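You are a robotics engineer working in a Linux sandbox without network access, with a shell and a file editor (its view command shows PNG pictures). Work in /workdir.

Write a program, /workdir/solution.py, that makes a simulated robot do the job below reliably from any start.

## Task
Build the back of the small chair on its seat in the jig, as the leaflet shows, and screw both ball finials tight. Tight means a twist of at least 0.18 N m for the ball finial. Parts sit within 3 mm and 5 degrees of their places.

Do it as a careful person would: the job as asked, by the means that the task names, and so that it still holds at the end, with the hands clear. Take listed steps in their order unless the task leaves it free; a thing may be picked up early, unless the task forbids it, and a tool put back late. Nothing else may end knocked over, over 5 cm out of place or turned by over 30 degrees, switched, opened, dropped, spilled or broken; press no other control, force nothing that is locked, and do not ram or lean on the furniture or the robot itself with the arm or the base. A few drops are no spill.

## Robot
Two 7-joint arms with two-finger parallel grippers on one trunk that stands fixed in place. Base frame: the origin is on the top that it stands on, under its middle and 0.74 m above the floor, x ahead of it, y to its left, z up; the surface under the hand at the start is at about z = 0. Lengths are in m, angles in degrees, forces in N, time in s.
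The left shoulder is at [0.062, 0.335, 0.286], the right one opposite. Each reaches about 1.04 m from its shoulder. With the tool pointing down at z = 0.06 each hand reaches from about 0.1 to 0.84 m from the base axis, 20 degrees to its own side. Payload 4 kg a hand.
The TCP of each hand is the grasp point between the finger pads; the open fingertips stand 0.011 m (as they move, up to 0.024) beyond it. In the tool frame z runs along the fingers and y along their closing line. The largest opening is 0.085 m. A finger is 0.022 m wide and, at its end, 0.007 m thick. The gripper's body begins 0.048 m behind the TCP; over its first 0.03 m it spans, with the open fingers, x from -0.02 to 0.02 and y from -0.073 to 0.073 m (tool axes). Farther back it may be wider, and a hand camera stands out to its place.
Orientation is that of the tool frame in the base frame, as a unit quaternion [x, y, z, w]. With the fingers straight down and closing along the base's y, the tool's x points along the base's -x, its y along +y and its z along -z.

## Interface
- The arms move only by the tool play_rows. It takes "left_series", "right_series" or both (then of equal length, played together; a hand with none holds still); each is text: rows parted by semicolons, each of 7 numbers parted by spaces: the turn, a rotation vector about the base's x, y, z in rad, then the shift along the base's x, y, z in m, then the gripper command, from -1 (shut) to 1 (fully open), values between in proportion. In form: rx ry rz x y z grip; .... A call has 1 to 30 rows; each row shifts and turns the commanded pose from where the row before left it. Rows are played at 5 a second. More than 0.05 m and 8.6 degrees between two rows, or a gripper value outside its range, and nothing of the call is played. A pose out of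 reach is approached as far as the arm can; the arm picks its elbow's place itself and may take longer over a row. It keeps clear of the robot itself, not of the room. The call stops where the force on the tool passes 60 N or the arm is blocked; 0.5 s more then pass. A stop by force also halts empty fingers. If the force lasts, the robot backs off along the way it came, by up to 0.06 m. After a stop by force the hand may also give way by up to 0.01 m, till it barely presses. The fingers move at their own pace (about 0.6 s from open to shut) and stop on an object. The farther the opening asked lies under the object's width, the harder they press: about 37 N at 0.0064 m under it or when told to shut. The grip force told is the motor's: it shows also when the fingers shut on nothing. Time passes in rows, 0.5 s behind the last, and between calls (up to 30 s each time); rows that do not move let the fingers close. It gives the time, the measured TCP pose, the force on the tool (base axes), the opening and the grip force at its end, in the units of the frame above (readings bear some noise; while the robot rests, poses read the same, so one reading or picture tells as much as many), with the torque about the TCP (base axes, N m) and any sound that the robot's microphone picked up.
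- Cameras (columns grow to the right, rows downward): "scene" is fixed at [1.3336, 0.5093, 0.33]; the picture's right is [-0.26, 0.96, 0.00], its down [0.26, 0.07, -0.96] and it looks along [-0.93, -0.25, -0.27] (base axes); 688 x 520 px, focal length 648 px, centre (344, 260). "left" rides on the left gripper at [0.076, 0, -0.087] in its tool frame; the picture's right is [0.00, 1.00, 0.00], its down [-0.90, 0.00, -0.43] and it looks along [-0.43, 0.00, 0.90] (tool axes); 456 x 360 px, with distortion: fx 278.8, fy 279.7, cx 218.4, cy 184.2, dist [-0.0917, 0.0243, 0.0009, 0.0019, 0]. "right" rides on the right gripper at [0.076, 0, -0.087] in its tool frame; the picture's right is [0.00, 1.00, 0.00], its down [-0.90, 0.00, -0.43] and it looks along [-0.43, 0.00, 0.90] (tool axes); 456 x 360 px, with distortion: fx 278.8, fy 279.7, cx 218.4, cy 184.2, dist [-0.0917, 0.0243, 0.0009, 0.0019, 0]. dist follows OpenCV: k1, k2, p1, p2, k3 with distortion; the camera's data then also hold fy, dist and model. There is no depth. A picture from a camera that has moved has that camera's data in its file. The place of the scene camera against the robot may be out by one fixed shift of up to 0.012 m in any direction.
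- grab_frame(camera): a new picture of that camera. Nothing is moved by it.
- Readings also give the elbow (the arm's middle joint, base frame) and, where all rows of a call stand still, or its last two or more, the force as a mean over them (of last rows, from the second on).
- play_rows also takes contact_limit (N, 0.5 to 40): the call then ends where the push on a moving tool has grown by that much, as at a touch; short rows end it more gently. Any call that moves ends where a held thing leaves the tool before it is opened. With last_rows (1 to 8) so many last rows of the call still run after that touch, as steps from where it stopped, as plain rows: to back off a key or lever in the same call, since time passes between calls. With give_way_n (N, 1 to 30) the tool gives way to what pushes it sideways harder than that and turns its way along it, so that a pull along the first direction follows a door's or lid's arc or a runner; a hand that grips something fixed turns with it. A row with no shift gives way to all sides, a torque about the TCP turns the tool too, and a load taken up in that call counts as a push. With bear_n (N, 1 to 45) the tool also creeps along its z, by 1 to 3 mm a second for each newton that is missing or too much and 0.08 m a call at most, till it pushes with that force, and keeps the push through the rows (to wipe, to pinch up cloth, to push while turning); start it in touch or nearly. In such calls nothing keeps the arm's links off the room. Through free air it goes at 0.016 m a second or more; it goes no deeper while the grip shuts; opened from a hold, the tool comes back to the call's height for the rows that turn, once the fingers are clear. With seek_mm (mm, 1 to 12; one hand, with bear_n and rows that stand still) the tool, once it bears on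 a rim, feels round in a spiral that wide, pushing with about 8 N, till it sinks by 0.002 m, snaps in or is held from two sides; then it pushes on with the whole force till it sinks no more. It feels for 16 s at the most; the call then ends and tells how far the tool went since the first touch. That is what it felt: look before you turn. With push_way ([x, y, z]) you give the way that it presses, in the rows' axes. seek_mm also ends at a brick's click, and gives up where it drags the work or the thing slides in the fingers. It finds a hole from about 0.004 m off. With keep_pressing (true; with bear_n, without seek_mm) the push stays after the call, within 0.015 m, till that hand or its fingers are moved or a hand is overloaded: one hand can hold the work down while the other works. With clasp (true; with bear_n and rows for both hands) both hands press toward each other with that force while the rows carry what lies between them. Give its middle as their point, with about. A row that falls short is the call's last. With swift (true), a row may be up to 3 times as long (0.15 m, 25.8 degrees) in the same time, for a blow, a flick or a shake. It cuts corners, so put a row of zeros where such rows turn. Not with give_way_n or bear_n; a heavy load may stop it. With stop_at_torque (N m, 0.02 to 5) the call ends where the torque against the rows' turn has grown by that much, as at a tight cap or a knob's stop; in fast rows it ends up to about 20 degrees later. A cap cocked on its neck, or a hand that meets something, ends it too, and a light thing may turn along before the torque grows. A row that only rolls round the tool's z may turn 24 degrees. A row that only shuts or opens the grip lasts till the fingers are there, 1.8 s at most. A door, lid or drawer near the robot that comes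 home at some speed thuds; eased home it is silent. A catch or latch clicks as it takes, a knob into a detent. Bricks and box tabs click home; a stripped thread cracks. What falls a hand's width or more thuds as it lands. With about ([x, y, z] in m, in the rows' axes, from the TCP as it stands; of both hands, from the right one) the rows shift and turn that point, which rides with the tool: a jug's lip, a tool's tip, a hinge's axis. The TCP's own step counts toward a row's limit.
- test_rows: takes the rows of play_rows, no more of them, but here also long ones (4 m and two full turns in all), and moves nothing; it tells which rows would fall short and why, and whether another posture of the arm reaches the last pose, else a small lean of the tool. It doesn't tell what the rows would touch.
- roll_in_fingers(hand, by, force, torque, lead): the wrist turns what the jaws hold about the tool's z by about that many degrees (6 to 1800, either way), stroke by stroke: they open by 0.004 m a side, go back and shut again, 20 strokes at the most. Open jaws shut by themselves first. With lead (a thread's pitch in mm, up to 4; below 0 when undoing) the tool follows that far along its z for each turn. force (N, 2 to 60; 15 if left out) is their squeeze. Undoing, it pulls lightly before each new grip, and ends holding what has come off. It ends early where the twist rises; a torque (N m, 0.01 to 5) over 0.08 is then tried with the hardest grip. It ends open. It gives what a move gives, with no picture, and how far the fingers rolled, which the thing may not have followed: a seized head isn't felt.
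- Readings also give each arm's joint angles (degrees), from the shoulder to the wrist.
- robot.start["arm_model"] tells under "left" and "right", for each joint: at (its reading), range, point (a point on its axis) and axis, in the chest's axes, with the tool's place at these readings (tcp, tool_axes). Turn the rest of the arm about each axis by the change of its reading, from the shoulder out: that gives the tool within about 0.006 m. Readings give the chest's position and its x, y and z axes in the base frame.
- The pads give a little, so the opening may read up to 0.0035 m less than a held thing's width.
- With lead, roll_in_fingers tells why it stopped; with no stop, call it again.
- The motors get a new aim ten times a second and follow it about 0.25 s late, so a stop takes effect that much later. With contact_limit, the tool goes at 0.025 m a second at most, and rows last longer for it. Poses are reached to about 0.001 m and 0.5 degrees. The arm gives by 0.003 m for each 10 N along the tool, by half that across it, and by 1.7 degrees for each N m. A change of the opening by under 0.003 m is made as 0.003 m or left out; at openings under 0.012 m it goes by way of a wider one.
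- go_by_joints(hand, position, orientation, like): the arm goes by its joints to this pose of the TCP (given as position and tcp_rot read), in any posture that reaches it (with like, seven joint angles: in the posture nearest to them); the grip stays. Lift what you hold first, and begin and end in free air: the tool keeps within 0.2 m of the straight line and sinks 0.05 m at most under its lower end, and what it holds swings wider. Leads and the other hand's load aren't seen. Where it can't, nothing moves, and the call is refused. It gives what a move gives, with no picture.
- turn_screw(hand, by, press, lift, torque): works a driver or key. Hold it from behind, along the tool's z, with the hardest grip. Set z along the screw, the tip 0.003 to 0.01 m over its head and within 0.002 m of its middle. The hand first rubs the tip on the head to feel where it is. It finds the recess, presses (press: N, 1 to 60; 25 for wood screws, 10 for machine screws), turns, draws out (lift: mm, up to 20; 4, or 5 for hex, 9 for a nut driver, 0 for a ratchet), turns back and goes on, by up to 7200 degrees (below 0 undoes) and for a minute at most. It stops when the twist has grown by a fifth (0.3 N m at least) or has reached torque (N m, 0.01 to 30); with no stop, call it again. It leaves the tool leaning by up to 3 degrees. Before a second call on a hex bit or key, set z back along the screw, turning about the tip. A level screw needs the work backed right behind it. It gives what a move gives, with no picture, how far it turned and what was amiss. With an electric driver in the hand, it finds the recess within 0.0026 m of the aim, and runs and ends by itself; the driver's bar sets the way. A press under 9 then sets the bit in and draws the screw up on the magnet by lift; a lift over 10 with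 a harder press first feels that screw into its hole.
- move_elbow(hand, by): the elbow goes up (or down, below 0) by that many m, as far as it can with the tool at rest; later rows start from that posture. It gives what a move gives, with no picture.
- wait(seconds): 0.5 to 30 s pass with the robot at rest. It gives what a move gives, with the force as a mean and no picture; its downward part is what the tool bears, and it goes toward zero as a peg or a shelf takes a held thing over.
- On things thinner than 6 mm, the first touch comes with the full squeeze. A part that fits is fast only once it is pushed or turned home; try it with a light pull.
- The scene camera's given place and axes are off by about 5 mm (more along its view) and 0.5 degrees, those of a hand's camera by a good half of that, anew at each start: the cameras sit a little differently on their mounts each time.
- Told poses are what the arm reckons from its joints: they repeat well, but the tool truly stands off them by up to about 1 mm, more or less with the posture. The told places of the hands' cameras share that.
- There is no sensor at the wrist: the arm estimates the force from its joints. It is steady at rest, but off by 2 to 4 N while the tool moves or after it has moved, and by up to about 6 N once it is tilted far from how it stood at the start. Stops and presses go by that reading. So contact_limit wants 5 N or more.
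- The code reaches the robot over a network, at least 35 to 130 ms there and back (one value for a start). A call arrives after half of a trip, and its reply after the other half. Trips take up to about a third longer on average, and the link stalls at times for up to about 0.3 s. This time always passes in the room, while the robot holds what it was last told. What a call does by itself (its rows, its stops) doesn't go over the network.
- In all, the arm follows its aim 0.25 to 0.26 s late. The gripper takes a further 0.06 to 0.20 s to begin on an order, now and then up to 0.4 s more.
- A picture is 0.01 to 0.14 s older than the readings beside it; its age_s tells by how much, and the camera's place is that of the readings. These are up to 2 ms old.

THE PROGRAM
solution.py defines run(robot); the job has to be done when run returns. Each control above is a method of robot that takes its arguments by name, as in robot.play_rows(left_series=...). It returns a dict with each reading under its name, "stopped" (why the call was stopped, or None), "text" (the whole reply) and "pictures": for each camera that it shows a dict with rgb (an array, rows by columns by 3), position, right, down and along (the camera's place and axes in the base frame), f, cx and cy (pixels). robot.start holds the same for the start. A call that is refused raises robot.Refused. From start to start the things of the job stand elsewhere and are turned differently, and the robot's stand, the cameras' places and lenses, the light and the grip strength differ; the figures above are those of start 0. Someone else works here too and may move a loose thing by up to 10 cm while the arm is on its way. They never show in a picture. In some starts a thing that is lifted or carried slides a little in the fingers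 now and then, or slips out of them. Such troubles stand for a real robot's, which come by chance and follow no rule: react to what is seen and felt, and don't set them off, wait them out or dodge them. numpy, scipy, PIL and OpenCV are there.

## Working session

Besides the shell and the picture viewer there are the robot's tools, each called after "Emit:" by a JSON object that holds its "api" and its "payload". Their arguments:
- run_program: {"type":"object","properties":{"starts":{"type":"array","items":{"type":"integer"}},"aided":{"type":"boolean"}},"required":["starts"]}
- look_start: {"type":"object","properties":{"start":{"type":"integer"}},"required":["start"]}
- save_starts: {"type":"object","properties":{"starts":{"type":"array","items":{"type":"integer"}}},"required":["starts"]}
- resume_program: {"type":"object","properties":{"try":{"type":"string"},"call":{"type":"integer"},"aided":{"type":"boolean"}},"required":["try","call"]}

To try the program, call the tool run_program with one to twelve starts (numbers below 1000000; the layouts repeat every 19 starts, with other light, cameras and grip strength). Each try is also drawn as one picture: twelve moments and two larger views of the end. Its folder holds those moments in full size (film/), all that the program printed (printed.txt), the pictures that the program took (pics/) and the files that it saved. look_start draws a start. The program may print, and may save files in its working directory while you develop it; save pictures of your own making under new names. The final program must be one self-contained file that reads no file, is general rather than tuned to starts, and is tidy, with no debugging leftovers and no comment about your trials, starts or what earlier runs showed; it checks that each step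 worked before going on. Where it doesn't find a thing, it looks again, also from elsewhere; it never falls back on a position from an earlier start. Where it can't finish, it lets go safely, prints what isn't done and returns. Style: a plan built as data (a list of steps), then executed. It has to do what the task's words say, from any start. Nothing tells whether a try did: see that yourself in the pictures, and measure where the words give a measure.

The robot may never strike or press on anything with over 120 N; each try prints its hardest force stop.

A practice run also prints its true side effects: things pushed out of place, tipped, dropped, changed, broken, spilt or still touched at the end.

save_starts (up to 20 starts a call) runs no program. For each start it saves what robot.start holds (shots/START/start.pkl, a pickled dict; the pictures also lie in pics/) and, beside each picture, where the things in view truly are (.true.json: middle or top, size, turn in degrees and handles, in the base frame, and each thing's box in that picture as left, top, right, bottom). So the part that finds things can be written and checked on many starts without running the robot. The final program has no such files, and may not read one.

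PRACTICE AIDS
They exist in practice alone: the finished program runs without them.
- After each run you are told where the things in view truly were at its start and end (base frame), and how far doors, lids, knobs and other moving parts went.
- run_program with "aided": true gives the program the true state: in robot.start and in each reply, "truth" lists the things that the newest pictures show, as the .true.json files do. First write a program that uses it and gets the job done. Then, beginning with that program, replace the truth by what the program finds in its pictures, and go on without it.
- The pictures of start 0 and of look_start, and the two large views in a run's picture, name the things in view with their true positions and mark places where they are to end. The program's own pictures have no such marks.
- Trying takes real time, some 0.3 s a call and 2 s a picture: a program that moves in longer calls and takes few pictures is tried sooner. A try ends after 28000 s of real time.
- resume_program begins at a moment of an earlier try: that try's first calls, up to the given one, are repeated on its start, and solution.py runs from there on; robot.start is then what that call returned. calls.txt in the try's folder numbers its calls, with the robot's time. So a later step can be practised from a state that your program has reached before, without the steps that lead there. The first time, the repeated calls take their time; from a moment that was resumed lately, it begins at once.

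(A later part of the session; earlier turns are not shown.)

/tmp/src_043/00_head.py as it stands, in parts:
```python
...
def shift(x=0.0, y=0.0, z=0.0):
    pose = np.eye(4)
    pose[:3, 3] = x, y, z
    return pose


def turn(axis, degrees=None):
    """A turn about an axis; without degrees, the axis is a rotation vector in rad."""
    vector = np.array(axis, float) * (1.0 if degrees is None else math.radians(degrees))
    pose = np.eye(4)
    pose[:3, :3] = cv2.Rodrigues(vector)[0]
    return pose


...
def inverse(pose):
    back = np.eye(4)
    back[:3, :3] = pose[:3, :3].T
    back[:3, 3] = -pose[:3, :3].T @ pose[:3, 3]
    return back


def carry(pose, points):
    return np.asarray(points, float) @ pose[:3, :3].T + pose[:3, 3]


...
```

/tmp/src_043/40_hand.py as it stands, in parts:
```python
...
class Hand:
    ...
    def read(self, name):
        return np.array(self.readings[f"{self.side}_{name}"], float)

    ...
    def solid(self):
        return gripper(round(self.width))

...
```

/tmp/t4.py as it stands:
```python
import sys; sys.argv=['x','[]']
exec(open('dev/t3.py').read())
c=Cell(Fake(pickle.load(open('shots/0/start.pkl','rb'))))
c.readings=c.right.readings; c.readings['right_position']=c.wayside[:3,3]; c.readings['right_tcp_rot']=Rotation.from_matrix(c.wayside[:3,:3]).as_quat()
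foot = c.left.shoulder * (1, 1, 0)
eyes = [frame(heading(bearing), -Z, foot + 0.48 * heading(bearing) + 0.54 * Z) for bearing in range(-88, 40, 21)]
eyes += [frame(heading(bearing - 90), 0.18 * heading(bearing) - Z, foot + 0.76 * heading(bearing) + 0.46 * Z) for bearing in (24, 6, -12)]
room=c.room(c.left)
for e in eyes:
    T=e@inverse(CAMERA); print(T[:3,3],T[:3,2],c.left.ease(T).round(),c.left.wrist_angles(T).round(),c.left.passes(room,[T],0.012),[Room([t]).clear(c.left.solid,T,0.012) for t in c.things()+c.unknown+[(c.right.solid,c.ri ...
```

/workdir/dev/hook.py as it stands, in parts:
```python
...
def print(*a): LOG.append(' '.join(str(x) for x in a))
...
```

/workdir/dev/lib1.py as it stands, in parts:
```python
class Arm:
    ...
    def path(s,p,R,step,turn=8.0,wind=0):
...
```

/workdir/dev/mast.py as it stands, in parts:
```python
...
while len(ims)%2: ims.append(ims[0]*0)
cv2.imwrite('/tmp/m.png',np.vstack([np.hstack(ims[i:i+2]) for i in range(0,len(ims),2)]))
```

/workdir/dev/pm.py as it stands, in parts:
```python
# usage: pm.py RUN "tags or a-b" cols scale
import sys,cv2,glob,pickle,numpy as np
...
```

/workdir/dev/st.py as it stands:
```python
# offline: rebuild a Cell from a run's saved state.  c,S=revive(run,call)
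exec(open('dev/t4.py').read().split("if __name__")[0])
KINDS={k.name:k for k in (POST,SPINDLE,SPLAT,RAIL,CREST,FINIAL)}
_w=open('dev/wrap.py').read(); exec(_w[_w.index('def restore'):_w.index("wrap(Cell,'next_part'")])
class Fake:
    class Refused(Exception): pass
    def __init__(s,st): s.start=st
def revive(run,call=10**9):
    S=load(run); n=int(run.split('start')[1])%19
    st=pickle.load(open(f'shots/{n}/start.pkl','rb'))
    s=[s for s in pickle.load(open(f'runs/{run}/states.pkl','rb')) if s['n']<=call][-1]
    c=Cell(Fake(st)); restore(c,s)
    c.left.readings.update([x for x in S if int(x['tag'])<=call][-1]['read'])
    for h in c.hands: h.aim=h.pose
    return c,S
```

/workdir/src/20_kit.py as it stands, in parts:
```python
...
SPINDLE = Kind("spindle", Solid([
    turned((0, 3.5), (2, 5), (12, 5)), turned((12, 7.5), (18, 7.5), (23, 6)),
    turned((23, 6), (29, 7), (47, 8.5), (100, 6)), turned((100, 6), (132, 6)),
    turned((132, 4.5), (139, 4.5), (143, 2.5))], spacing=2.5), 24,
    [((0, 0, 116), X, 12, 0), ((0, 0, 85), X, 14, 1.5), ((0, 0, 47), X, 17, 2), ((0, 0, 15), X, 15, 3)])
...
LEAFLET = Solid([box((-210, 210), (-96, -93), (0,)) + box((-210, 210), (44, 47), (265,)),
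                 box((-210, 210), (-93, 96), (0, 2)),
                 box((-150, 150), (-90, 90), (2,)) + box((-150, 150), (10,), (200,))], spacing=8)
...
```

Emit:
{"api": "run_program", "payload": {"starts": [172,173,174,175,176,177,178,179,180,181,182,183], "aided": false}}

```text
start 172: the program ran to its end; ended at 1460 s after 702 calls; force stops 0; side effects: none; picture: runs/054_start172/film.png
truly, at the start (base frame, m): chair post middle [0.12, -0.05, 0.123], turned 45.0 degrees; chair post middle [0.17, 0.0, 0.123], turned 45.0 degrees; lower back rail middle [0.599, 0.276, 0.01], turned 137.0 degrees; turned spindle middle [0.144, -0.117, 0.084], turned 45.0 degrees; turned spindle middle [0.175, -0.086, 0.084], turned 45.0 degrees; turned spindle middle [0.206, -0.055, 0.084], turned 45.0 degrees; turned spindle middle [0.238, -0.024, 0.084], turned 45.0 degrees; vase splat middle [0.24, -0.12, 0.084], turned 45.0 degrees; arched crest rail middle [0.649, 0.338, 0.023], turned 129.0 degrees; ball finial middle [0.812, 0.437, 0.013], turned 10.0 degrees; ball finial middle [0.624, 0.458, 0.013], turned 114.0 degrees; small chair seat middle [0.431, 0.134, 0.025], turned 45.0 degrees; leaflet middle [0.324, 0.582, 0.133], turned 45.0 degrees
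truly, at the end (base frame, m): chair post middle [0.276, 0.113, 0.136], turned 43.0 degrees; chair post middle [0.452, 0.29, 0.136], turned 44.0 degrees; lower back rail middle [0.364, 0.201, 0.081], turned -135.0 degrees; turned spindle middle [0.302, 0.139, 0.151], turned 38.0 degrees; turned spindle middle [0.327, 0.164, 0.151], turned -111.0 degrees; turned spindle middle [0.4, 0.238, 0.151], turned 45.0 degrees; turned spindle middle [0.426, 0.264, 0.151], turned 46.0 degrees; vase splat middle [0.364, 0.201, 0.151], turned 45.0 degrees; arched crest rail middle [0.364, 0.201, 0.235], turned 45.0 degrees; ball finial middle [0.276, 0.113, 0.261], turned -41.0 degrees; ball finial middle [0.452, 0.29, 0.261], turned 118.0 degrees; small chair seat middle [0.431, 0.134, 0.025], turned 45.0 degrees
done: find the jig and the parts
done: first post
done: second post
done: lower rail
done: first spindle
done: second spindle
third spindle: the spindle slipped out of the fingers
done: third spindle
done: fourth spindle
done: splat
done: crest rail
done: first finial
done: second finial
done: look the back over

start 173: the program ran to its end; ended at 1545 s after 760 calls; force stops 0; side effects: none; picture: runs/054_start173/film.png
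truly, at the start (base frame, m): chair post middle [0.12, -0.05, 0.123], turned 45.0 degrees; chair post middle [0.17, 0.0, 0.123], turned 45.0 degrees; lower back rail middle [0.609, 0.279, 0.01], turned 137.0 degrees; turned spindle middle [0.144, -0.117, 0.084], turned 45.0 degrees; turned spindle middle [0.175, -0.086, 0.084], turned 45.0 degrees; turned spindle middle [0.206, -0.055, 0.084], turned 45.0 degrees; turned spindle middle [0.238, -0.024, 0.084], turned 45.0 degrees; vase splat middle [0.24, -0.12, 0.084], turned 45.0 degrees; arched crest rail middle [0.63, 0.374, 0.023], turned -38.0 degrees; ball finial middle [0.719, 0.418, 0.013], turned 37.0 degrees; ball finial middle [0.664, 0.483, 0.013], turned -148.0 degrees; leaflet middle [0.414, 0.607, 0.133], turned 55.0 degrees; small chair seat middle [0.431, 0.134, 0.025], turned 45.0 degrees
truly, at the end (base frame, m): chair post middle [0.276, 0.113, 0.136], turned 43.0 degrees; chair post middle [0.453, 0.29, 0.136], turned 43.0 degrees; lower back rail middle [0.365, 0.202, 0.081], turned -135.0 degrees; turned spindle middle [0.302, 0.14, 0.151], turned 120.0 degrees; turned spindle middle [0.328, 0.165, 0.151], turned 45.0 degrees; turned spindle middle [0.401, 0.238, 0.151], turned 30.0 degrees; turned spindle middle [0.427, 0.264, 0.151], turned 15.0 degrees; vase splat middle [0.364, 0.202, 0.151], turned 45.0 degrees; arched crest rail middle [0.364, 0.202, 0.235], turned 45.0 degrees; ball finial middle [0.276, 0.114, 0.261], turned -55.0 degrees; ball finial middle [0.453, 0.29, 0.261], turned 133.0 degrees; small chair seat middle [0.431, 0.134, 0.025], turned 45.0 degrees
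done: find the jig and the parts
done: first post
second post: the left hand did not arrive: out of reach
done: second post
done: lower rail
done: first spindle
done: second spindle
done: third spindle
done: fourth spindle
done: splat
done: crest rail
done: first finial
done: second finial
look the back over: a post is not seen in its place
done: look the back over

start 174: the program ran to its end; ended at 1423 s after 652 calls; force stops 0; side effects: none; picture: runs/054_start174/film.png
truly, at the start (base frame, m): chair post middle [0.12, -0.049, 0.123], turned 45.0 degrees; chair post middle [0.17, 0.0, 0.123], turned 45.0 degrees; lower back rail middle [0.601, 0.3, 0.01], turned 132.0 degrees; turned spindle middle [0.144, -0.117, 0.084], turned 45.0 degrees; turned spindle middle [0.175, -0.086, 0.084], turned 45.0 degrees; turned spindle middle [0.206, -0.055, 0.084], turned 45.0 degrees; turned spindle middle [0.238, -0.024, 0.084], turned 45.0 degrees; vase splat middle [0.24, -0.12, 0.084], turned 45.0 degrees; arched crest rail middle [0.664, 0.336, 0.023], turned 139.0 degrees; ball finial middle [0.64, 0.457, 0.013], turned 57.0 degrees; ball finial middle [0.829, 0.41, 0.013], turned -98.0 degrees; leaflet middle [0.39, 0.497, 0.133], turned 48.0 degrees; small chair seat middle [0.431, 0.134, 0.025], turned 45.0 degrees
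truly, at the end (base frame, m): chair post middle [0.276, 0.113, 0.136], turned 43.0 degrees; chair post middle [0.453, 0.29, 0.136], turned 43.0 degrees; lower back rail middle [0.365, 0.202, 0.081], turned 45.0 degrees; turned spindle middle [0.302, 0.139, 0.151], turned 50.0 degrees; turned spindle middle [0.328, 0.165, 0.151], turned 45.0 degrees; turned spindle middle [0.401, 0.239, 0.151], turned 45.0 degrees; turned spindle middle [0.427, 0.264, 0.151], turned 45.0 degrees; vase splat middle [0.365, 0.202, 0.151], turned 45.0 degrees; arched crest rail middle [0.364, 0.202, 0.235], turned -135.0 degrees; ball finial middle [0.453, 0.29, 0.261], turned -163.0 degrees; ball finial middle [0.276, 0.113, 0.261], turned -28.0 degrees; small chair seat middle [0.431, 0.134, 0.025], turned 45.0 degrees
done: find the jig and the parts
done: first post
done: second post
done: lower rail
done: first spindle
done: second spindle
done: third spindle
done: fourth spindle
done: splat
done: crest rail
first finial: the finial is no longer where it was
first finial: the finial is not tight
done: first finial
done: second finial
done: look the back over

start 175: the program ran to its end; ended at 1676 s after 881 calls; force stops 0; side effects: none; picture: runs/054_start175/film.png
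truly, at the start (base frame, m): chair post middle [0.12, -0.05, 0.123], turned 45.0 degrees; chair post middle [0.17, 0.0, 0.123], turned 45.0 degrees; lower back rail middle [0.564, 0.385, 0.01], turned 151.0 degrees; turned spindle middle [0.144, -0.117, 0.084], turned 45.0 degrees; turned spindle middle [0.175, -0.086, 0.084], turned 45.0 degrees; turned spindle middle [0.206, -0.055, 0.084], turned 45.0 degrees; turned spindle middle [0.238, -0.024, 0.084], turned 45.0 degrees; vase splat middle [0.24, -0.12, 0.084], turned 45.0 degrees; arched crest rail middle [0.823, 0.374, 0.023], turned -137.0 degrees; ball finial middle [0.694, 0.41, 0.013], turned 139.0 degrees; ball finial middle [0.547, 0.555, 0.013], turned -29.0 degrees; small chair seat middle [0.431, 0.134, 0.025], turned 45.0 degrees; leaflet middle [0.347, 0.597, 0.133], turned 47.0 degrees
truly, at the end (base frame, m): chair post middle [0.276, 0.114, 0.136], turned 43.0 degrees; chair post middle [0.453, 0.29, 0.136], turned 43.0 degrees; lower back rail middle [0.365, 0.202, 0.081], turned -135.0 degrees; turned spindle middle [0.302, 0.14, 0.151], turned 150.0 degrees; turned spindle middle [0.328, 0.165, 0.151], turned 45.0 degrees; turned spindle middle [0.401, 0.239, 0.151], turned 45.0 degrees; turned spindle middle [0.427, 0.264, 0.151], turned 45.0 degrees; vase splat middle [0.365, 0.202, 0.151], turned 45.0 degrees; arched crest rail middle [0.365, 0.202, 0.235], turned -135.0 degrees; ball finial middle [0.453, 0.29, 0.261], turned 130.0 degrees; ball finial middle [0.276, 0.114, 0.261], turned -28.0 degrees; small chair seat middle [0.432, 0.134, 0.025], turned 45.0 degrees
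done: find the jig and the parts
done: first post
done: second post
lower rail: the lower rail slipped out of the fingers
done: lower rail
done: first spindle
done: second spindle
done: third spindle
fourth spindle: the spindle slipped out of the fingers
done: fourth spindle
done: splat
done: crest rail
done: first finial
done: second finial
done: look the back over

start 176: the program ran to its end; ended at 1180 s after 571 calls; force stops 0; side effects: none; picture: runs/054_start176/film.png
truly, at the start (base frame, m): chair post middle [0.049, -0.12, 0.123], turned 45.0 degrees; chair post middle [0.099, -0.071, 0.123], turned 45.0 degrees; lower back rail middle [0.514, 0.211, 0.01], turned 136.0 degrees; turned spindle middle [0.073, -0.188, 0.084], turned 45.0 degrees; turned spindle middle [0.105, -0.157, 0.084], turned 45.0 degrees; turned spindle middle [0.136, -0.126, 0.084], turned 45.0 degrees; turned spindle middle [0.167, -0.095, 0.084], turned 45.0 degrees; vase splat middle [0.17, -0.191, 0.084], turned 45.0 degrees; arched crest rail middle [0.566, 0.251, 0.023], turned 139.0 degrees; ball finial middle [0.63, 0.368, 0.013], turned -116.0 degrees; ball finial middle [0.606, 0.303, 0.013], turned 65.0 degrees; small chair seat middle [0.361, 0.064, 0.025], turned 45.0 degrees; leaflet middle [0.381, 0.546, 0.133], turned 57.0 degrees
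truly, at the end (base frame, m): chair post middle [0.205, 0.042, 0.136], turned 43.0 degrees; chair post middle [0.382, 0.219, 0.136], turned 43.0 degrees; lower back rail middle [0.294, 0.131, 0.081], turned -135.0 degrees; turned spindle middle [0.231, 0.069, 0.151], turned 51.0 degrees; turned spindle middle [0.257, 0.094, 0.151], turned 58.0 degrees; turned spindle middle [0.33, 0.168, 0.151], turned 45.0 degrees; turned spindle middle [0.356, 0.193, 0.151], turned 45.0 degrees; vase splat middle [0.294, 0.131, 0.151], turned 45.0 degrees; arched crest rail middle [0.294, 0.131, 0.235], turned -135.0 degrees; ball finial middle [0.206, 0.043, 0.261], turned -58.0 degrees; ball finial middle [0.382, 0.219, 0.261], turned -7.0 degrees; small chair seat middle [0.361, 0.064, 0.025], turned 45.0 degrees
done: find the jig and the parts
done: first post
done: second post
done: lower rail
done: first spindle
done: second spindle
done: third spindle
done: fourth spindle
done: splat
done: crest rail
done: first finial
done: second finial
done: look the back over

start 177: the program ran to its end; ended at 1184 s after 569 calls; force stops 0; side effects: none; picture: runs/054_start177/film.png
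truly, at the start (base frame, m): chair post middle [0.12, -0.05, 0.123], turned 45.0 degrees; chair post middle [0.17, 0.0, 0.123], turned 45.0 degrees; lower back rail middle [0.583, 0.301, 0.01], turned -39.0 degrees; turned spindle middle [0.144, -0.117, 0.084], turned 45.0 degrees; turned spindle middle [0.175, -0.086, 0.084], turned 45.0 degrees; turned spindle middle [0.206, -0.055, 0.084], turned 45.0 degrees; turned spindle middle [0.238, -0.024, 0.084], turned 45.0 degrees; vase splat middle [0.24, -0.12, 0.084], turned 45.0 degrees; arched crest rail middle [0.757, 0.534, 0.023], turned 96.0 degrees; ball finial middle [0.755, 0.326, 0.013], turned -62.0 degrees; ball finial middle [0.615, 0.385, 0.013], turned -18.0 degrees; leaflet middle [0.486, 0.645, 0.133], turned 47.0 degrees; small chair seat middle [0.431, 0.134, 0.025], turned 45.0 degrees
truly, at the end (base frame, m): chair post middle [0.276, 0.113, 0.136], turned 43.0 degrees; chair post middle [0.453, 0.29, 0.136], turned 43.0 degrees; lower back rail middle [0.364, 0.201, 0.081], turned 45.0 degrees; turned spindle middle [0.303, 0.139, 0.151], turned 75.0 degrees; turned spindle middle [0.328, 0.165, 0.151], turned 44.0 degrees; turned spindle middle [0.401, 0.238, 0.151], turned 60.0 degrees; turned spindle middle [0.427, 0.264, 0.151], turned 75.0 degrees; vase splat middle [0.365, 0.202, 0.151], turned 45.0 degrees; arched crest rail middle [0.364, 0.201, 0.235], turned 45.0 degrees; ball finial middle [0.276, 0.113, 0.261], turned -44.0 degrees; ball finial middle [0.453, 0.29, 0.261], turned 1.0 degrees; small chair seat middle [0.431, 0.134, 0.025], turned 45.0 degrees
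done: find the jig and the parts
done: first post
done: second post
done: lower rail
done: first spindle
done: second spindle
done: third spindle
done: fourth spindle
done: splat
done: crest rail
done: first finial
done: second finial
done: look the back over

start 178: the program ran to its end; ended at 1743 s after 860 calls; force stops 0; side effects: none; picture: runs/054_start178/film.png
truly, at the start (base frame, m): chair post middle [0.049, -0.12, 0.123], turned 45.0 degrees; chair post middle [0.099, -0.071, 0.123], turned 45.0 degrees; lower back rail middle [0.533, 0.237, 0.01], turned 128.0 degrees; turned spindle middle [0.073, -0.188, 0.084], turned 45.0 degrees; turned spindle middle [0.105, -0.157, 0.084], turned 45.0 degrees; turned spindle middle [0.136, -0.126, 0.084], turned 45.0 degrees; turned spindle middle [0.167, -0.095, 0.084], turned 45.0 degrees; vase splat middle [0.17, -0.191, 0.084], turned 45.0 degrees; arched crest rail middle [0.576, 0.285, 0.023], turned 136.0 degrees; ball finial middle [0.57, 0.453, 0.013], turned 56.0 degrees; ball finial middle [0.612, 0.391, 0.013], turned -113.0 degrees; leaflet middle [0.424, 0.539, 0.133], turned 46.0 degrees; small chair seat middle [0.361, 0.064, 0.025], turned 45.0 degrees
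truly, at the end (base frame, m): chair post middle [0.205, 0.043, 0.136], turned 43.0 degrees; chair post middle [0.382, 0.22, 0.136], turned 43.0 degrees; lower back rail middle [0.293, 0.131, 0.081], turned 45.0 degrees; turned spindle middle [0.231, 0.069, 0.151], turned 11.0 degrees; turned spindle middle [0.256, 0.094, 0.151], turned 45.0 degrees; turned spindle middle [0.33, 0.168, 0.151], turned 45.0 degrees; turned spindle middle [0.356, 0.193, 0.151], turned 45.0 degrees; vase splat middle [0.293, 0.131, 0.151], turned 45.0 degrees; arched crest rail middle [0.293, 0.131, 0.235], turned 45.0 degrees; ball finial middle [0.205, 0.043, 0.261], turned 28.0 degrees; ball finial middle [0.381, 0.22, 0.261], turned 121.0 degrees; small chair seat middle [0.361, 0.064, 0.025], turned 45.0 degrees
done: find the jig and the parts
done: first post
done: second post
done: lower rail
done: first spindle
done: second spindle
done: third spindle
fourth spindle: the fingers met something over the spindle
fourth spindle: the spindle slipped out of the fingers
fourth spindle: the spindle slipped out of the fingers
done: fourth spindle
done: splat
crest rail: the crest rail slipped out of the fingers
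done: crest rail
done: first finial
done: second finial
done: look the back over

start 179: the program ran to its end; ended at 1296 s after 634 calls; force stops 0; side effects: none; picture: runs/054_start179/film.png
truly, at the start (base frame, m): chair post middle [0.12, -0.05, 0.123], turned 45.0 degrees; chair post middle [0.17, 0.0, 0.123], turned 45.0 degrees; lower back rail middle [0.625, 0.277, 0.01], turned -33.0 degrees; turned spindle middle [0.144, -0.117, 0.084], turned 45.0 degrees; turned spindle middle [0.175, -0.086, 0.084], turned 45.0 degrees; turned spindle middle [0.206, -0.055, 0.084], turned 45.0 degrees; turned spindle middle [0.238, -0.024, 0.084], turned 45.0 degrees; vase splat middle [0.24, -0.12, 0.084], turned 45.0 degrees; arched crest rail middle [0.646, 0.397, 0.023], turned 131.0 degrees; ball finial middle [0.644, 0.518, 0.013], turned -59.0 degrees; ball finial middle [0.776, 0.441, 0.013], turned -72.0 degrees; leaflet middle [0.362, 0.521, 0.133], turned 44.0 degrees; small chair seat middle [0.431, 0.134, 0.025], turned 45.0 degrees
truly, at the end (base frame, m): chair post middle [0.276, 0.113, 0.136], turned 43.0 degrees; chair post middle [0.452, 0.29, 0.136], turned 43.0 degrees; lower back rail middle [0.364, 0.202, 0.081], turned 45.0 degrees; turned spindle middle [0.302, 0.14, 0.151], turned 44.0 degrees; turned spindle middle [0.328, 0.165, 0.151], turned 40.0 degrees; turned spindle middle [0.401, 0.238, 0.151], turned 45.0 degrees; turned spindle middle [0.426, 0.264, 0.151], turned 45.0 degrees; vase splat middle [0.364, 0.202, 0.151], turned 45.0 degrees; arched crest rail middle [0.364, 0.201, 0.235], turned 45.0 degrees; ball finial middle [0.452, 0.29, 0.261], turned -5.0 degrees; ball finial middle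 [0.276, 0.113, 0.261], turned -31.0 degrees; small chair seat middle [0.431, 0.134, 0.025], turned 45.0 degrees
done: find the jig and the parts
done: first post
done: second post
done: lower rail
done: first spindle
done: second spindle
third spindle: the spindle finds nothing to bear on
done: third spindle
done: fourth spindle
done: splat
done: crest rail
done: first finial
done: second finial
done: look the back over

start 180: the program ran to its end; ended at 1167 s after 555 calls; force stops 0; side effects: none; picture: runs/054_start180/film.png
truly, at the start (base frame, m): chair post middle [0.049, -0.12, 0.123], turned 45.0 degrees; chair post middle [0.099, -0.071, 0.123], turned 45.0 degrees; lower back rail middle [0.498, 0.256, 0.01], turned 134.0 degrees; turned spindle middle [0.073, -0.188, 0.084], turned 45.0 degrees; turned spindle middle [0.105, -0.157, 0.084], turned 45.0 degrees; turned spindle middle [0.136, -0.126, 0.084], turned 45.0 degrees; turned spindle middle [0.167, -0.095, 0.084], turned 45.0 degrees; vase splat middle [0.17, -0.191, 0.084], turned 45.0 degrees; arched crest rail middle [0.715, 0.328, 0.023], turned -158.0 degrees; ball finial middle [0.581, 0.351, 0.013], turned 143.0 degrees; ball finial middle [0.514, 0.45, 0.013], turned -177.0 degrees; small chair seat middle [0.361, 0.064, 0.025], turned 45.0 degrees; leaflet middle [0.323, 0.537, 0.133], turned 47.0 degrees
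truly, at the end (base frame, m): chair post middle [0.205, 0.042, 0.136], turned 43.0 degrees; chair post middle [0.382, 0.219, 0.136], turned 44.0 degrees; lower back rail middle [0.293, 0.131, 0.081], turned 45.0 degrees; turned spindle middle [0.231, 0.069, 0.151], turned 60.0 degrees; turned spindle middle [0.256, 0.094, 0.151], turned 57.0 degrees; turned spindle middle [0.33, 0.167, 0.151], turned 45.0 degrees; turned spindle middle [0.355, 0.193, 0.151], turned 60.0 degrees; vase splat middle [0.293, 0.131, 0.151], turned 45.0 degrees; arched crest rail middle [0.293, 0.131, 0.235], turned -135.0 degrees; ball finial middle [0.382, 0.219, 0.261], turned 113.0 degrees; ball finial middle [0.205, 0.042, 0.261], turned -63.0 degrees; small chair seat middle [0.361, 0.064, 0.025], turned 45.0 degrees
done: find the jig and the parts
done: first post
done: second post
done: lower rail
done: first spindle
done: second spindle
done: third spindle
done: fourth spindle
done: splat
done: crest rail
done: first finial
done: second finial
done: look the back over

start 181: the program ran to its end; ended at 1251 s after 627 calls; force stops 0; side effects: none; picture: runs/054_start181/film.png
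truly, at the start (base frame, m): chair post middle [0.049, -0.12, 0.123], turned 45.0 degrees; chair post middle [0.099, -0.071, 0.123], turned 45.0 degrees; lower back rail middle [0.525, 0.217, 0.01], turned 137.0 degrees; turned spindle middle [0.073, -0.188, 0.084], turned 45.0 degrees; turned spindle middle [0.105, -0.157, 0.084], turned 45.0 degrees; turned spindle middle [0.136, -0.126, 0.084], turned 45.0 degrees; turned spindle middle [0.167, -0.095, 0.084], turned 45.0 degrees; vase splat middle [0.17, -0.191, 0.084], turned 45.0 degrees; arched crest rail middle [0.565, 0.277, 0.023], turned 142.0 degrees; ball finial middle [0.545, 0.404, 0.013], turned 65.0 degrees; ball finial middle [0.615, 0.438, 0.013], turned -121.0 degrees; leaflet middle [0.352, 0.52, 0.133], turned 29.0 degrees; small chair seat middle [0.361, 0.064, 0.025], turned 45.0 degrees
truly, at the end (base frame, m): chair post middle [0.205, 0.042, 0.136], turned 43.0 degrees; chair post middle [0.382, 0.219, 0.136], turned 43.0 degrees; lower back rail middle [0.294, 0.131, 0.081], turned -135.0 degrees; turned spindle middle [0.232, 0.068, 0.151], turned 105.0 degrees; turned spindle middle [0.257, 0.094, 0.151], turned 45.0 degrees; turned spindle middle [0.33, 0.167, 0.151], turned 60.0 degrees; turned spindle middle [0.356, 0.193, 0.151], turned 75.0 degrees; vase splat middle [0.294, 0.131, 0.151], turned 45.0 degrees; arched crest rail middle [0.293, 0.131, 0.235], turned -135.0 degrees; ball finial middle [0.382, 0.219, 0.261], turned -15.0 degrees; ball finial middle [0.205, 0.042, 0.261], turned -62.0 degrees; small chair seat middle [0.361, 0.064, 0.025], turned 45.0 degrees
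done: find the jig and the parts
done: first post
done: second post
done: lower rail
done: first spindle
done: second spindle
done: third spindle
done: fourth spindle
done: splat
done: crest rail
first finial: the finial is no longer where it was
done: first finial
done: second finial
done: look the back over

start 182: the program ran to its end; ended at 4538 s after 2414 calls; force stops 0; side effects: none; picture: runs/054_start182/film.png
truly, at the start (base frame, m): chair post middle [0.12, -0.05, 0.123], turned 45.0 degrees; chair post middle [0.17, 0.0, 0.123], turned 45.0 degrees; lower back rail middle [0.583, 0.304, 0.01], turned 130.0 degrees; turned spindle middle [0.144, -0.117, 0.084], turned 45.0 degrees; turned spindle middle [0.175, -0.086, 0.084], turned 45.0 degrees; turned spindle middle [0.206, -0.055, 0.084], turned 45.0 degrees; turned spindle middle [0.238, -0.024, 0.084], turned 45.0 degrees; vase splat middle [0.24, -0.12, 0.084], turned 45.0 degrees; arched crest rail middle [0.644, 0.36, 0.023], turned 135.0 degrees; ball finial middle [0.737, 0.349, 0.013], turned 124.0 degrees; ball finial middle [0.43, 0.356, 0.013], turned -52.0 degrees; leaflet middle [0.371, 0.561, 0.133], turned 55.0 degrees; small chair seat middle [0.431, 0.134, 0.025], turned 45.0 degrees
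truly, at the end (base frame, m): chair post middle [0.276, 0.113, 0.136], turned 45.0 degrees; chair post middle [0.452, 0.29, 0.136], turned 45.0 degrees; lower back rail middle [0.364, 0.201, 0.081], turned 45.0 degrees; turned spindle middle [0.144, -0.117, 0.084], turned 45.0 degrees; turned spindle middle [0.175, -0.086, 0.084], turned 45.0 degrees; turned spindle middle [0.206, -0.055, 0.084], turned 45.0 degrees; turned spindle middle [0.194, 0.398, 0.009], turned -77.0 degrees; vase splat middle [0.24, -0.12, 0.084], turned 45.0 degrees; arched crest rail middle [0.644, 0.36, 0.023], turned 135.0 degrees; ball finial middle [0.737, 0.349, 0.013], turned 124.0 degrees; ball finial middle [0.43, 0.356, 0.013], turned -52.0 degrees; leaflet middle [0.371, 0.561, 0.133], turned 55.0 degrees; small chair seat middle [0.431, 0.134, 0.025], turned 45.0 degrees
done: find the jig and the parts
done: first post
done: second post
lower rail: the lower rail slipped out of the fingers
lower rail: the lower rail slipped out of the fingers
done: lower rail
first spindle: the spindle slipped out of the fingers
first spindle: the spindle does not come to sit in its place
first spindle: the spindle does not come to sit in its place
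first spindle: the spindle does not come to sit in its place
first spindle: the spindle does not come to sit in its place
first spindle: the spindle does not come to sit in its place
first spindle: the spindle does not come to sit in its place
first spindle: the spindle does not come to sit in its place
first spindle: the spindle does not come to sit in its place
first spindle: the spindle does not come to sit in its place
first spindle: the spindle does not come to sit in its place
first spindle: the spindle does not come to sit in its place
not done: first spindle, second spindle, third spindle, fourth spindle, splat, crest rail, first finial, second finial, look the back over

start 183: the program ran to its end; ended at 1560 s after 799 calls; force stops 0; side effects: none; picture: runs/054_start183/film.png
truly, at the start (base frame, m): chair post middle [0.12, -0.05, 0.123], turned 45.0 degrees; chair post middle [0.17, 0.0, 0.123], turned 45.0 degrees; lower back rail middle [0.787, 0.517, 0.01], turned 168.0 degrees; turned spindle middle [0.144, -0.117, 0.084], turned 45.0 degrees; turned spindle middle [0.175, -0.086, 0.084], turned 45.0 degrees; turned spindle middle [0.206, -0.055, 0.084], turned 45.0 degrees; turned spindle middle [0.238, -0.024, 0.084], turned 45.0 degrees; vase splat middle [0.24, -0.12, 0.084], turned 45.0 degrees; arched crest rail middle [0.638, 0.327, 0.023], turned 138.0 degrees; ball finial middle [0.649, 0.195, 0.013], turned -64.0 degrees; ball finial middle [0.65, 0.432, 0.013], turned 166.0 degrees; small chair seat middle [0.431, 0.134, 0.025], turned 45.0 degrees; leaflet middle [0.419, 0.638, 0.133], turned 37.0 degrees
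truly, at the end (base frame, m): chair post middle [0.276, 0.113, 0.136], turned 44.0 degrees; chair post middle [0.453, 0.29, 0.136], turned 43.0 degrees; lower back rail middle [0.364, 0.201, 0.081], turned -135.0 degrees; turned spindle middle [0.302, 0.139, 0.151], turned 61.0 degrees; turned spindle middle [0.328, 0.165, 0.151], turned 45.0 degrees; turned spindle middle [0.401, 0.238, 0.151], turned 45.0 degrees; turned spindle middle [0.427, 0.264, 0.151], turned 45.0 degrees; vase splat middle [0.365, 0.202, 0.151], turned 45.0 degrees; arched crest rail middle [0.364, 0.201, 0.235], turned -135.0 degrees; ball finial middle [0.276, 0.113, 0.261], turned -41.0 degrees; ball finial middle [0.453, 0.29, 0.261], turned 140.0 degrees; small chair seat middle [0.431, 0.134, 0.025], turned 45.0 degrees
done: find the jig and the parts
done: first post
done: second post
lower rail: the lower rail slipped out of the fingers
done: lower rail
done: first spindle
done: second spindle
done: third spindle
fourth spindle: the spindle slipped out of the fingers
fourth spindle: the spindle slipped out of the fingers
done: fourth spindle
done: splat
done: crest rail
done: first finial
done: second finial
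done: look the back over
```

View /workdir/runs/054_start182/film.png

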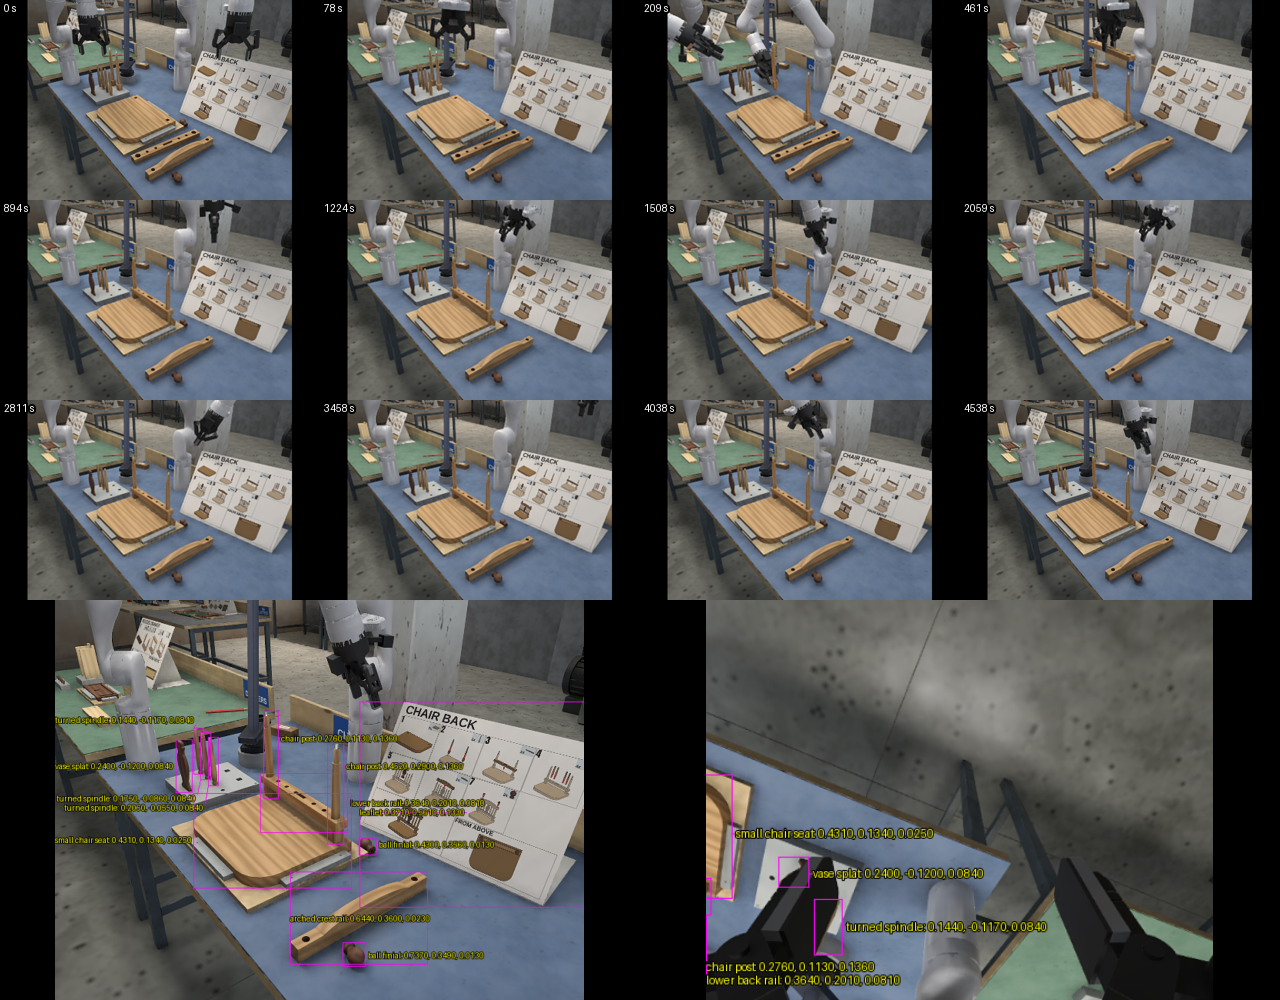

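```bash
cd /workdir; cp solution.py /tmp/solution_054.py; cp -r src /tmp/src_054; ls runs/054_start182 runs/054_start182/pics | head -30; ls runs/054_start182/pics | wc -l; grep -v -E "play_rows|grab_frame|test_rows" runs/054_start182/calls.txt | wc -l; cat runs/054_start182/printed.txt | head -40
```

```text
runs/054_start182:
calls.txt
film
film.png
pics
printed.txt
solution.py

runs/054_start182/pics:
000_left.json
000_left.png
000_right.json
000_right.png
000_scene.json
000_scene.png
014_left.json
014_left.png
017_left.json
017_left.png
021_left.json
021_left.png
027_left.json
027_left.png
030_left.json
030_left.png
033_left.json
033_left.png
037_left.json
037_left.png
040_left.json
520
155
done: find the jig and the parts
done: first post
done: second post
lower rail: the lower rail slipped out of the fingers
lower rail: the lower rail slipped out of the fingers
done: lower rail
first spindle: the spindle slipped out of the fingers
first spindle: the spindle does not come to sit in its place
first spindle: the spindle does not come to sit in its place
first spindle: the spindle does not come to sit in its place
first spindle: the spindle does not come to sit in its place
first spindle: the spindle does not come to sit in its place
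first spindle: the spindle does not come to sit in its place
first spindle: the spindle does not come to sit in its place
first spindle: the spindle does not come to sit in its place
first spindle: the spindle does not come to sit in its place
first spindle: the spindle does not come to sit in its place
first spindle: the spindle does not come to sit in its place
not done: first spindle, second spindle, third spindle, fourth spindle, splat, crest rail, first finial, second finial, look the back over
```

```bash
cd /workdir; ls runs/054_start182/pics/*.png | sed 's/.*\///; s/_left.png//; s/.png//' | sort -n | tr '\n' ' '; cat > dev/pp.py <<'EOF'
# montage from a run's pics folder: pp.py RUN "tags or a-b" cols scale
import sys,cv2,glob,numpy as np,os
run=sys.argv[1]; cols=int(sys.argv[3]); sc=float(sys.argv[4]); want=[]
for w in sys.argv[2].split():
    a=[int(x) for x in w.split('-')]; want+=range(a[0],a[-1]+1)
ims=[]
for f in sorted(glob.glob(f'runs/{run}/pics/*.png'),key=lambda f:int(os.path.basename(f).split('_')[0])):
    n=os.path.basename(f)
    if int(n.split('_')[0]) in want:
        im=cv2.resize((255*(cv2.imread(f)/255.)**0.8).astype(np.uint8),(int(456*sc),int(360*sc)),interpolation=cv2.INTER_CUBIC if sc>1 else cv2.INTER_AREA); cv2.putText(im,n[:-4],(3,14),0,0.5,(0,255,255),1); ims.append(im)
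while len(ims)%cols: ims.append(ims[0]*0)
cv2.imwrite('/tmp/m.png',np.vstack([np.hstack(ims[i:i+cols]) for i in range(0,len(ims),cols)]))
EOF
cat runs/054_start182/pics/040_left.json | head -c 900
```

```text
000 000_right 000_scene 014 017 021 027 030 033 037 040 043 047 051 057 067 072 081_right 086_right 091_right 097 108 109_right 125_right 126 136 148 149_right 161_right 162 170 178 181 188 202 207 217 220 225 231 234 240 250 256 265 268 273 279 282 291 307 308_right 319_right 320 326 345 350 354 358 364 374 384 409 415 420 439 447 454 470 479 486 504 512 519 538 546 554 571 580 587 604 610 619 637 645 652 670 678 685 703 711 718 734 742 749 767 775 782 797 806 813 829 835 845 862 868 877 894 902 909 925 933 940 958 967 974 990 998 1005 1021 1029 1036 1053 1061 1069 1086 1094 1101 1116 1125 1132 1147 1155 1162 1178 1186 1193 1210 1218 1225 1241 1249 1256 1273 1281 1288 1305 1313 1320 1337 1345 1352 1369 1377 1384 1401 1409 1416 1434 1442 1449 1465 1471 1480 1496 1505 1512 1527 1535 1542 1559 1567 1574 1590 1598 1605 1624 1632 1639 1655 1664 1671 1687 1695 1702 1719 1727 1734 1752 1760 1767 1784 1792 1799 1815 1823 1830 1847 1855 1862 1879 1887 1894 1912 1920 1928 1943 1951 1958 1975 1983 1990 2007 2015 2022 2042 2050 2057 2072 2080 2087 2105 2111 2120 2140 2146 2155 2171 2179 2186 2202 2210 2217 2233 2241 2248 2263 2271 2278 2293 2301 2308 2323 2331 2338 2356 2364 2371 2386 2394 2401 2416 2424 2431 2446 2454 2462 2478 2486 2493 {"position": [0.3933, -0.0103, 0.5409], "right": [0.6932, -0.7207, 0.004], "down": [-0.7207, -0.6932, -0.0019], "along": [0.0042, -0.0015, -1.0], "f": 278.8, "cx": 218.4, "cy": 184.2, "fy": 279.7, "dist": [-0.0917, 0.0243, 0.0009, 0.0019, 0], "model": "radial", "age_s": 0.038}
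```

```bash
cd /workdir; python3 dev/pp.py 054_start182 "345 354 374 384 415 420 447 454 479 486 546 554 1029 1036 2486 2493" 4 0.85
```

```text
(no output)
```

View /tmp/m.png

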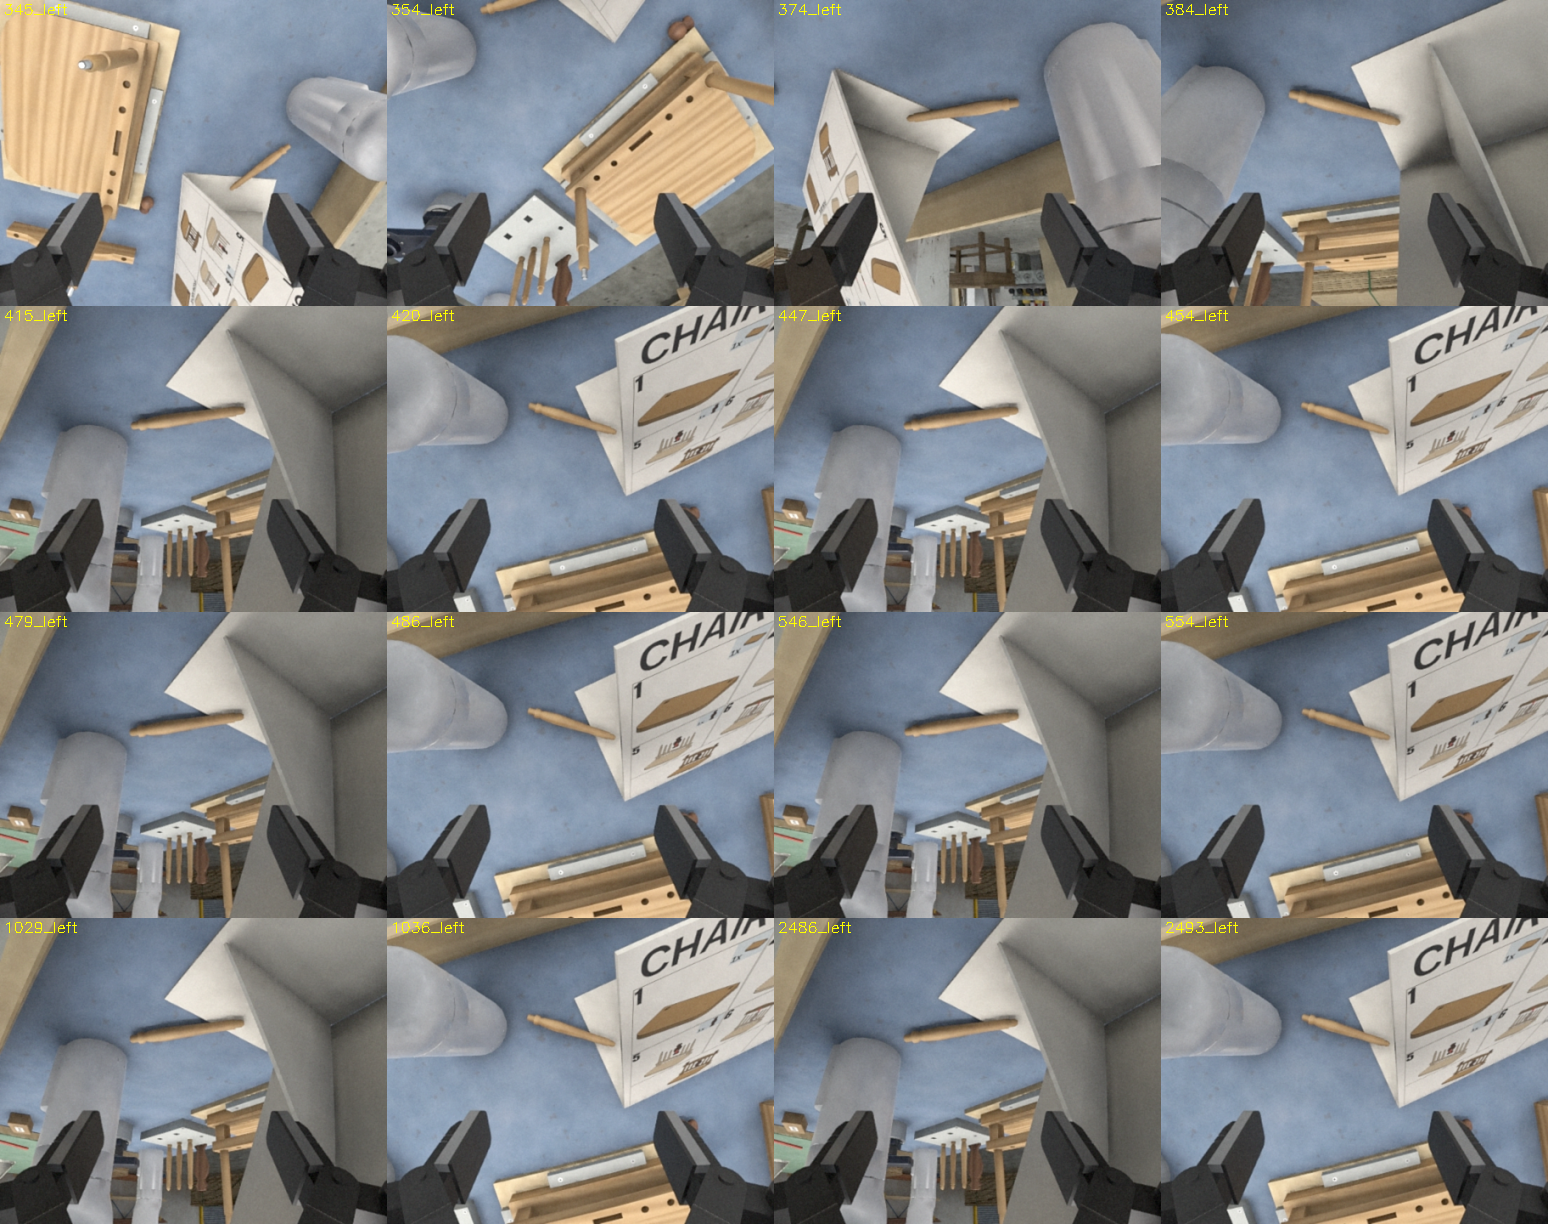

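```bash
cd /workdir; export OMP_NUM_THREADS=1; sed -n '385,412p' runs/054_start182/calls.txt | tr '\n' ';'; cat > /tmp/s4.py <<'EOF'
import sys; A=sys.argv[1:]; sys.argv=['x']
exec(open('dev/st.py').read())
import time
def J(c,p): return (carry(inverse(c.jig),p)*1000).round().astype(int)
c,S=revive('043_start163',330)
print([(p.kind.name,p.built) for p in c.parts])
p=[p for p in c.parts if p.kind is SPINDLE][3]; M=shift(*SPINDLE.solid.middle)
for a in (90,-90):
    P=shift(0.194,0.398,0.009)@turn(Z,-77+a+90)@turn(X,91)@inverse(M); print(a,(carry(P,SPINDLE.ends)*1000).round())
    P=shift(0.194,0.398,0.009)@turn(Z,-77+a)@turn(X,91)@inverse(M); print(a,(carry(P,SPINDLE.ends)*1000).round())
print('leaflet',(carry(c.fixtures[2][1],LEAFLET.corners)*1000).round()[:16].tolist())
EOF
python3 /tmp/s4.py
```

```text
385 671.4 s play_rows;386 672.7 s play_rows;387 674.1 s play_rows;388 674.4 s test_rows;389 676.2 s play_rows;390 679.0 s play_rows;391 686.5 s go_by_joints;392 686.7 s test_rows;393 688.8 s play_rows;394 690.8 s play_rows;395 692.6 s play_rows;396 692.7 s grab_frame;397 692.9 s test_rows;398 695.5 s play_rows;399 698.7 s go_by_joints;400 698.9 s test_rows;401 701.5 s play_rows;402 704.3 s play_rows;403 706.9 s play_rows;404 707.0 s grab_frame;405 707.2 s test_rows;406 709.8 s play_rows;407 712.9 s go_by_joints;408 713.0 s test_rows;409 715.2 s play_rows;410 717.5 s play_rows;411 717.6 s grab_frame;412 721.2 s play_rows;[('post', True), ('post', True), ('spindle', False), ('spindle', False), ('spindle', False), ('spindle', False), ('splat', False), ('lower rail', True), ('crest rail', False), ('finial', False), ('finial', False)]
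90 [[124. 382.  10.]
 [264. 414.   8.]]
90 [[178. 468.  10.]
 [210. 328.   8.]]
-90 [[264. 414.  10.]
 [124. 382.   8.]]
-90 [[210. 328.  10.]
 [178. 468.   8.]]
leaflet [[329.0, 333.0, 0.0], [327.0, 335.0, 0.0], [570.0, 677.0, 0.0], [567.0, 679.0, 0.0], [214.0, 413.0, 265.0], [212.0, 415.0, 265.0], [455.0, 758.0, 265.0], [452.0, 759.0, 265.0], [327.0, 335.0, 0.0], [327.0, 335.0, 2.0], [172.0, 443.0, 0.0], [172.0, 443.0, 2.0], [567.0, 679.0, 0.0], [567.0, 679.0, 2.0], [412.0, 787.0, 0.0], [412.0, 787.0, 2.0]]
```

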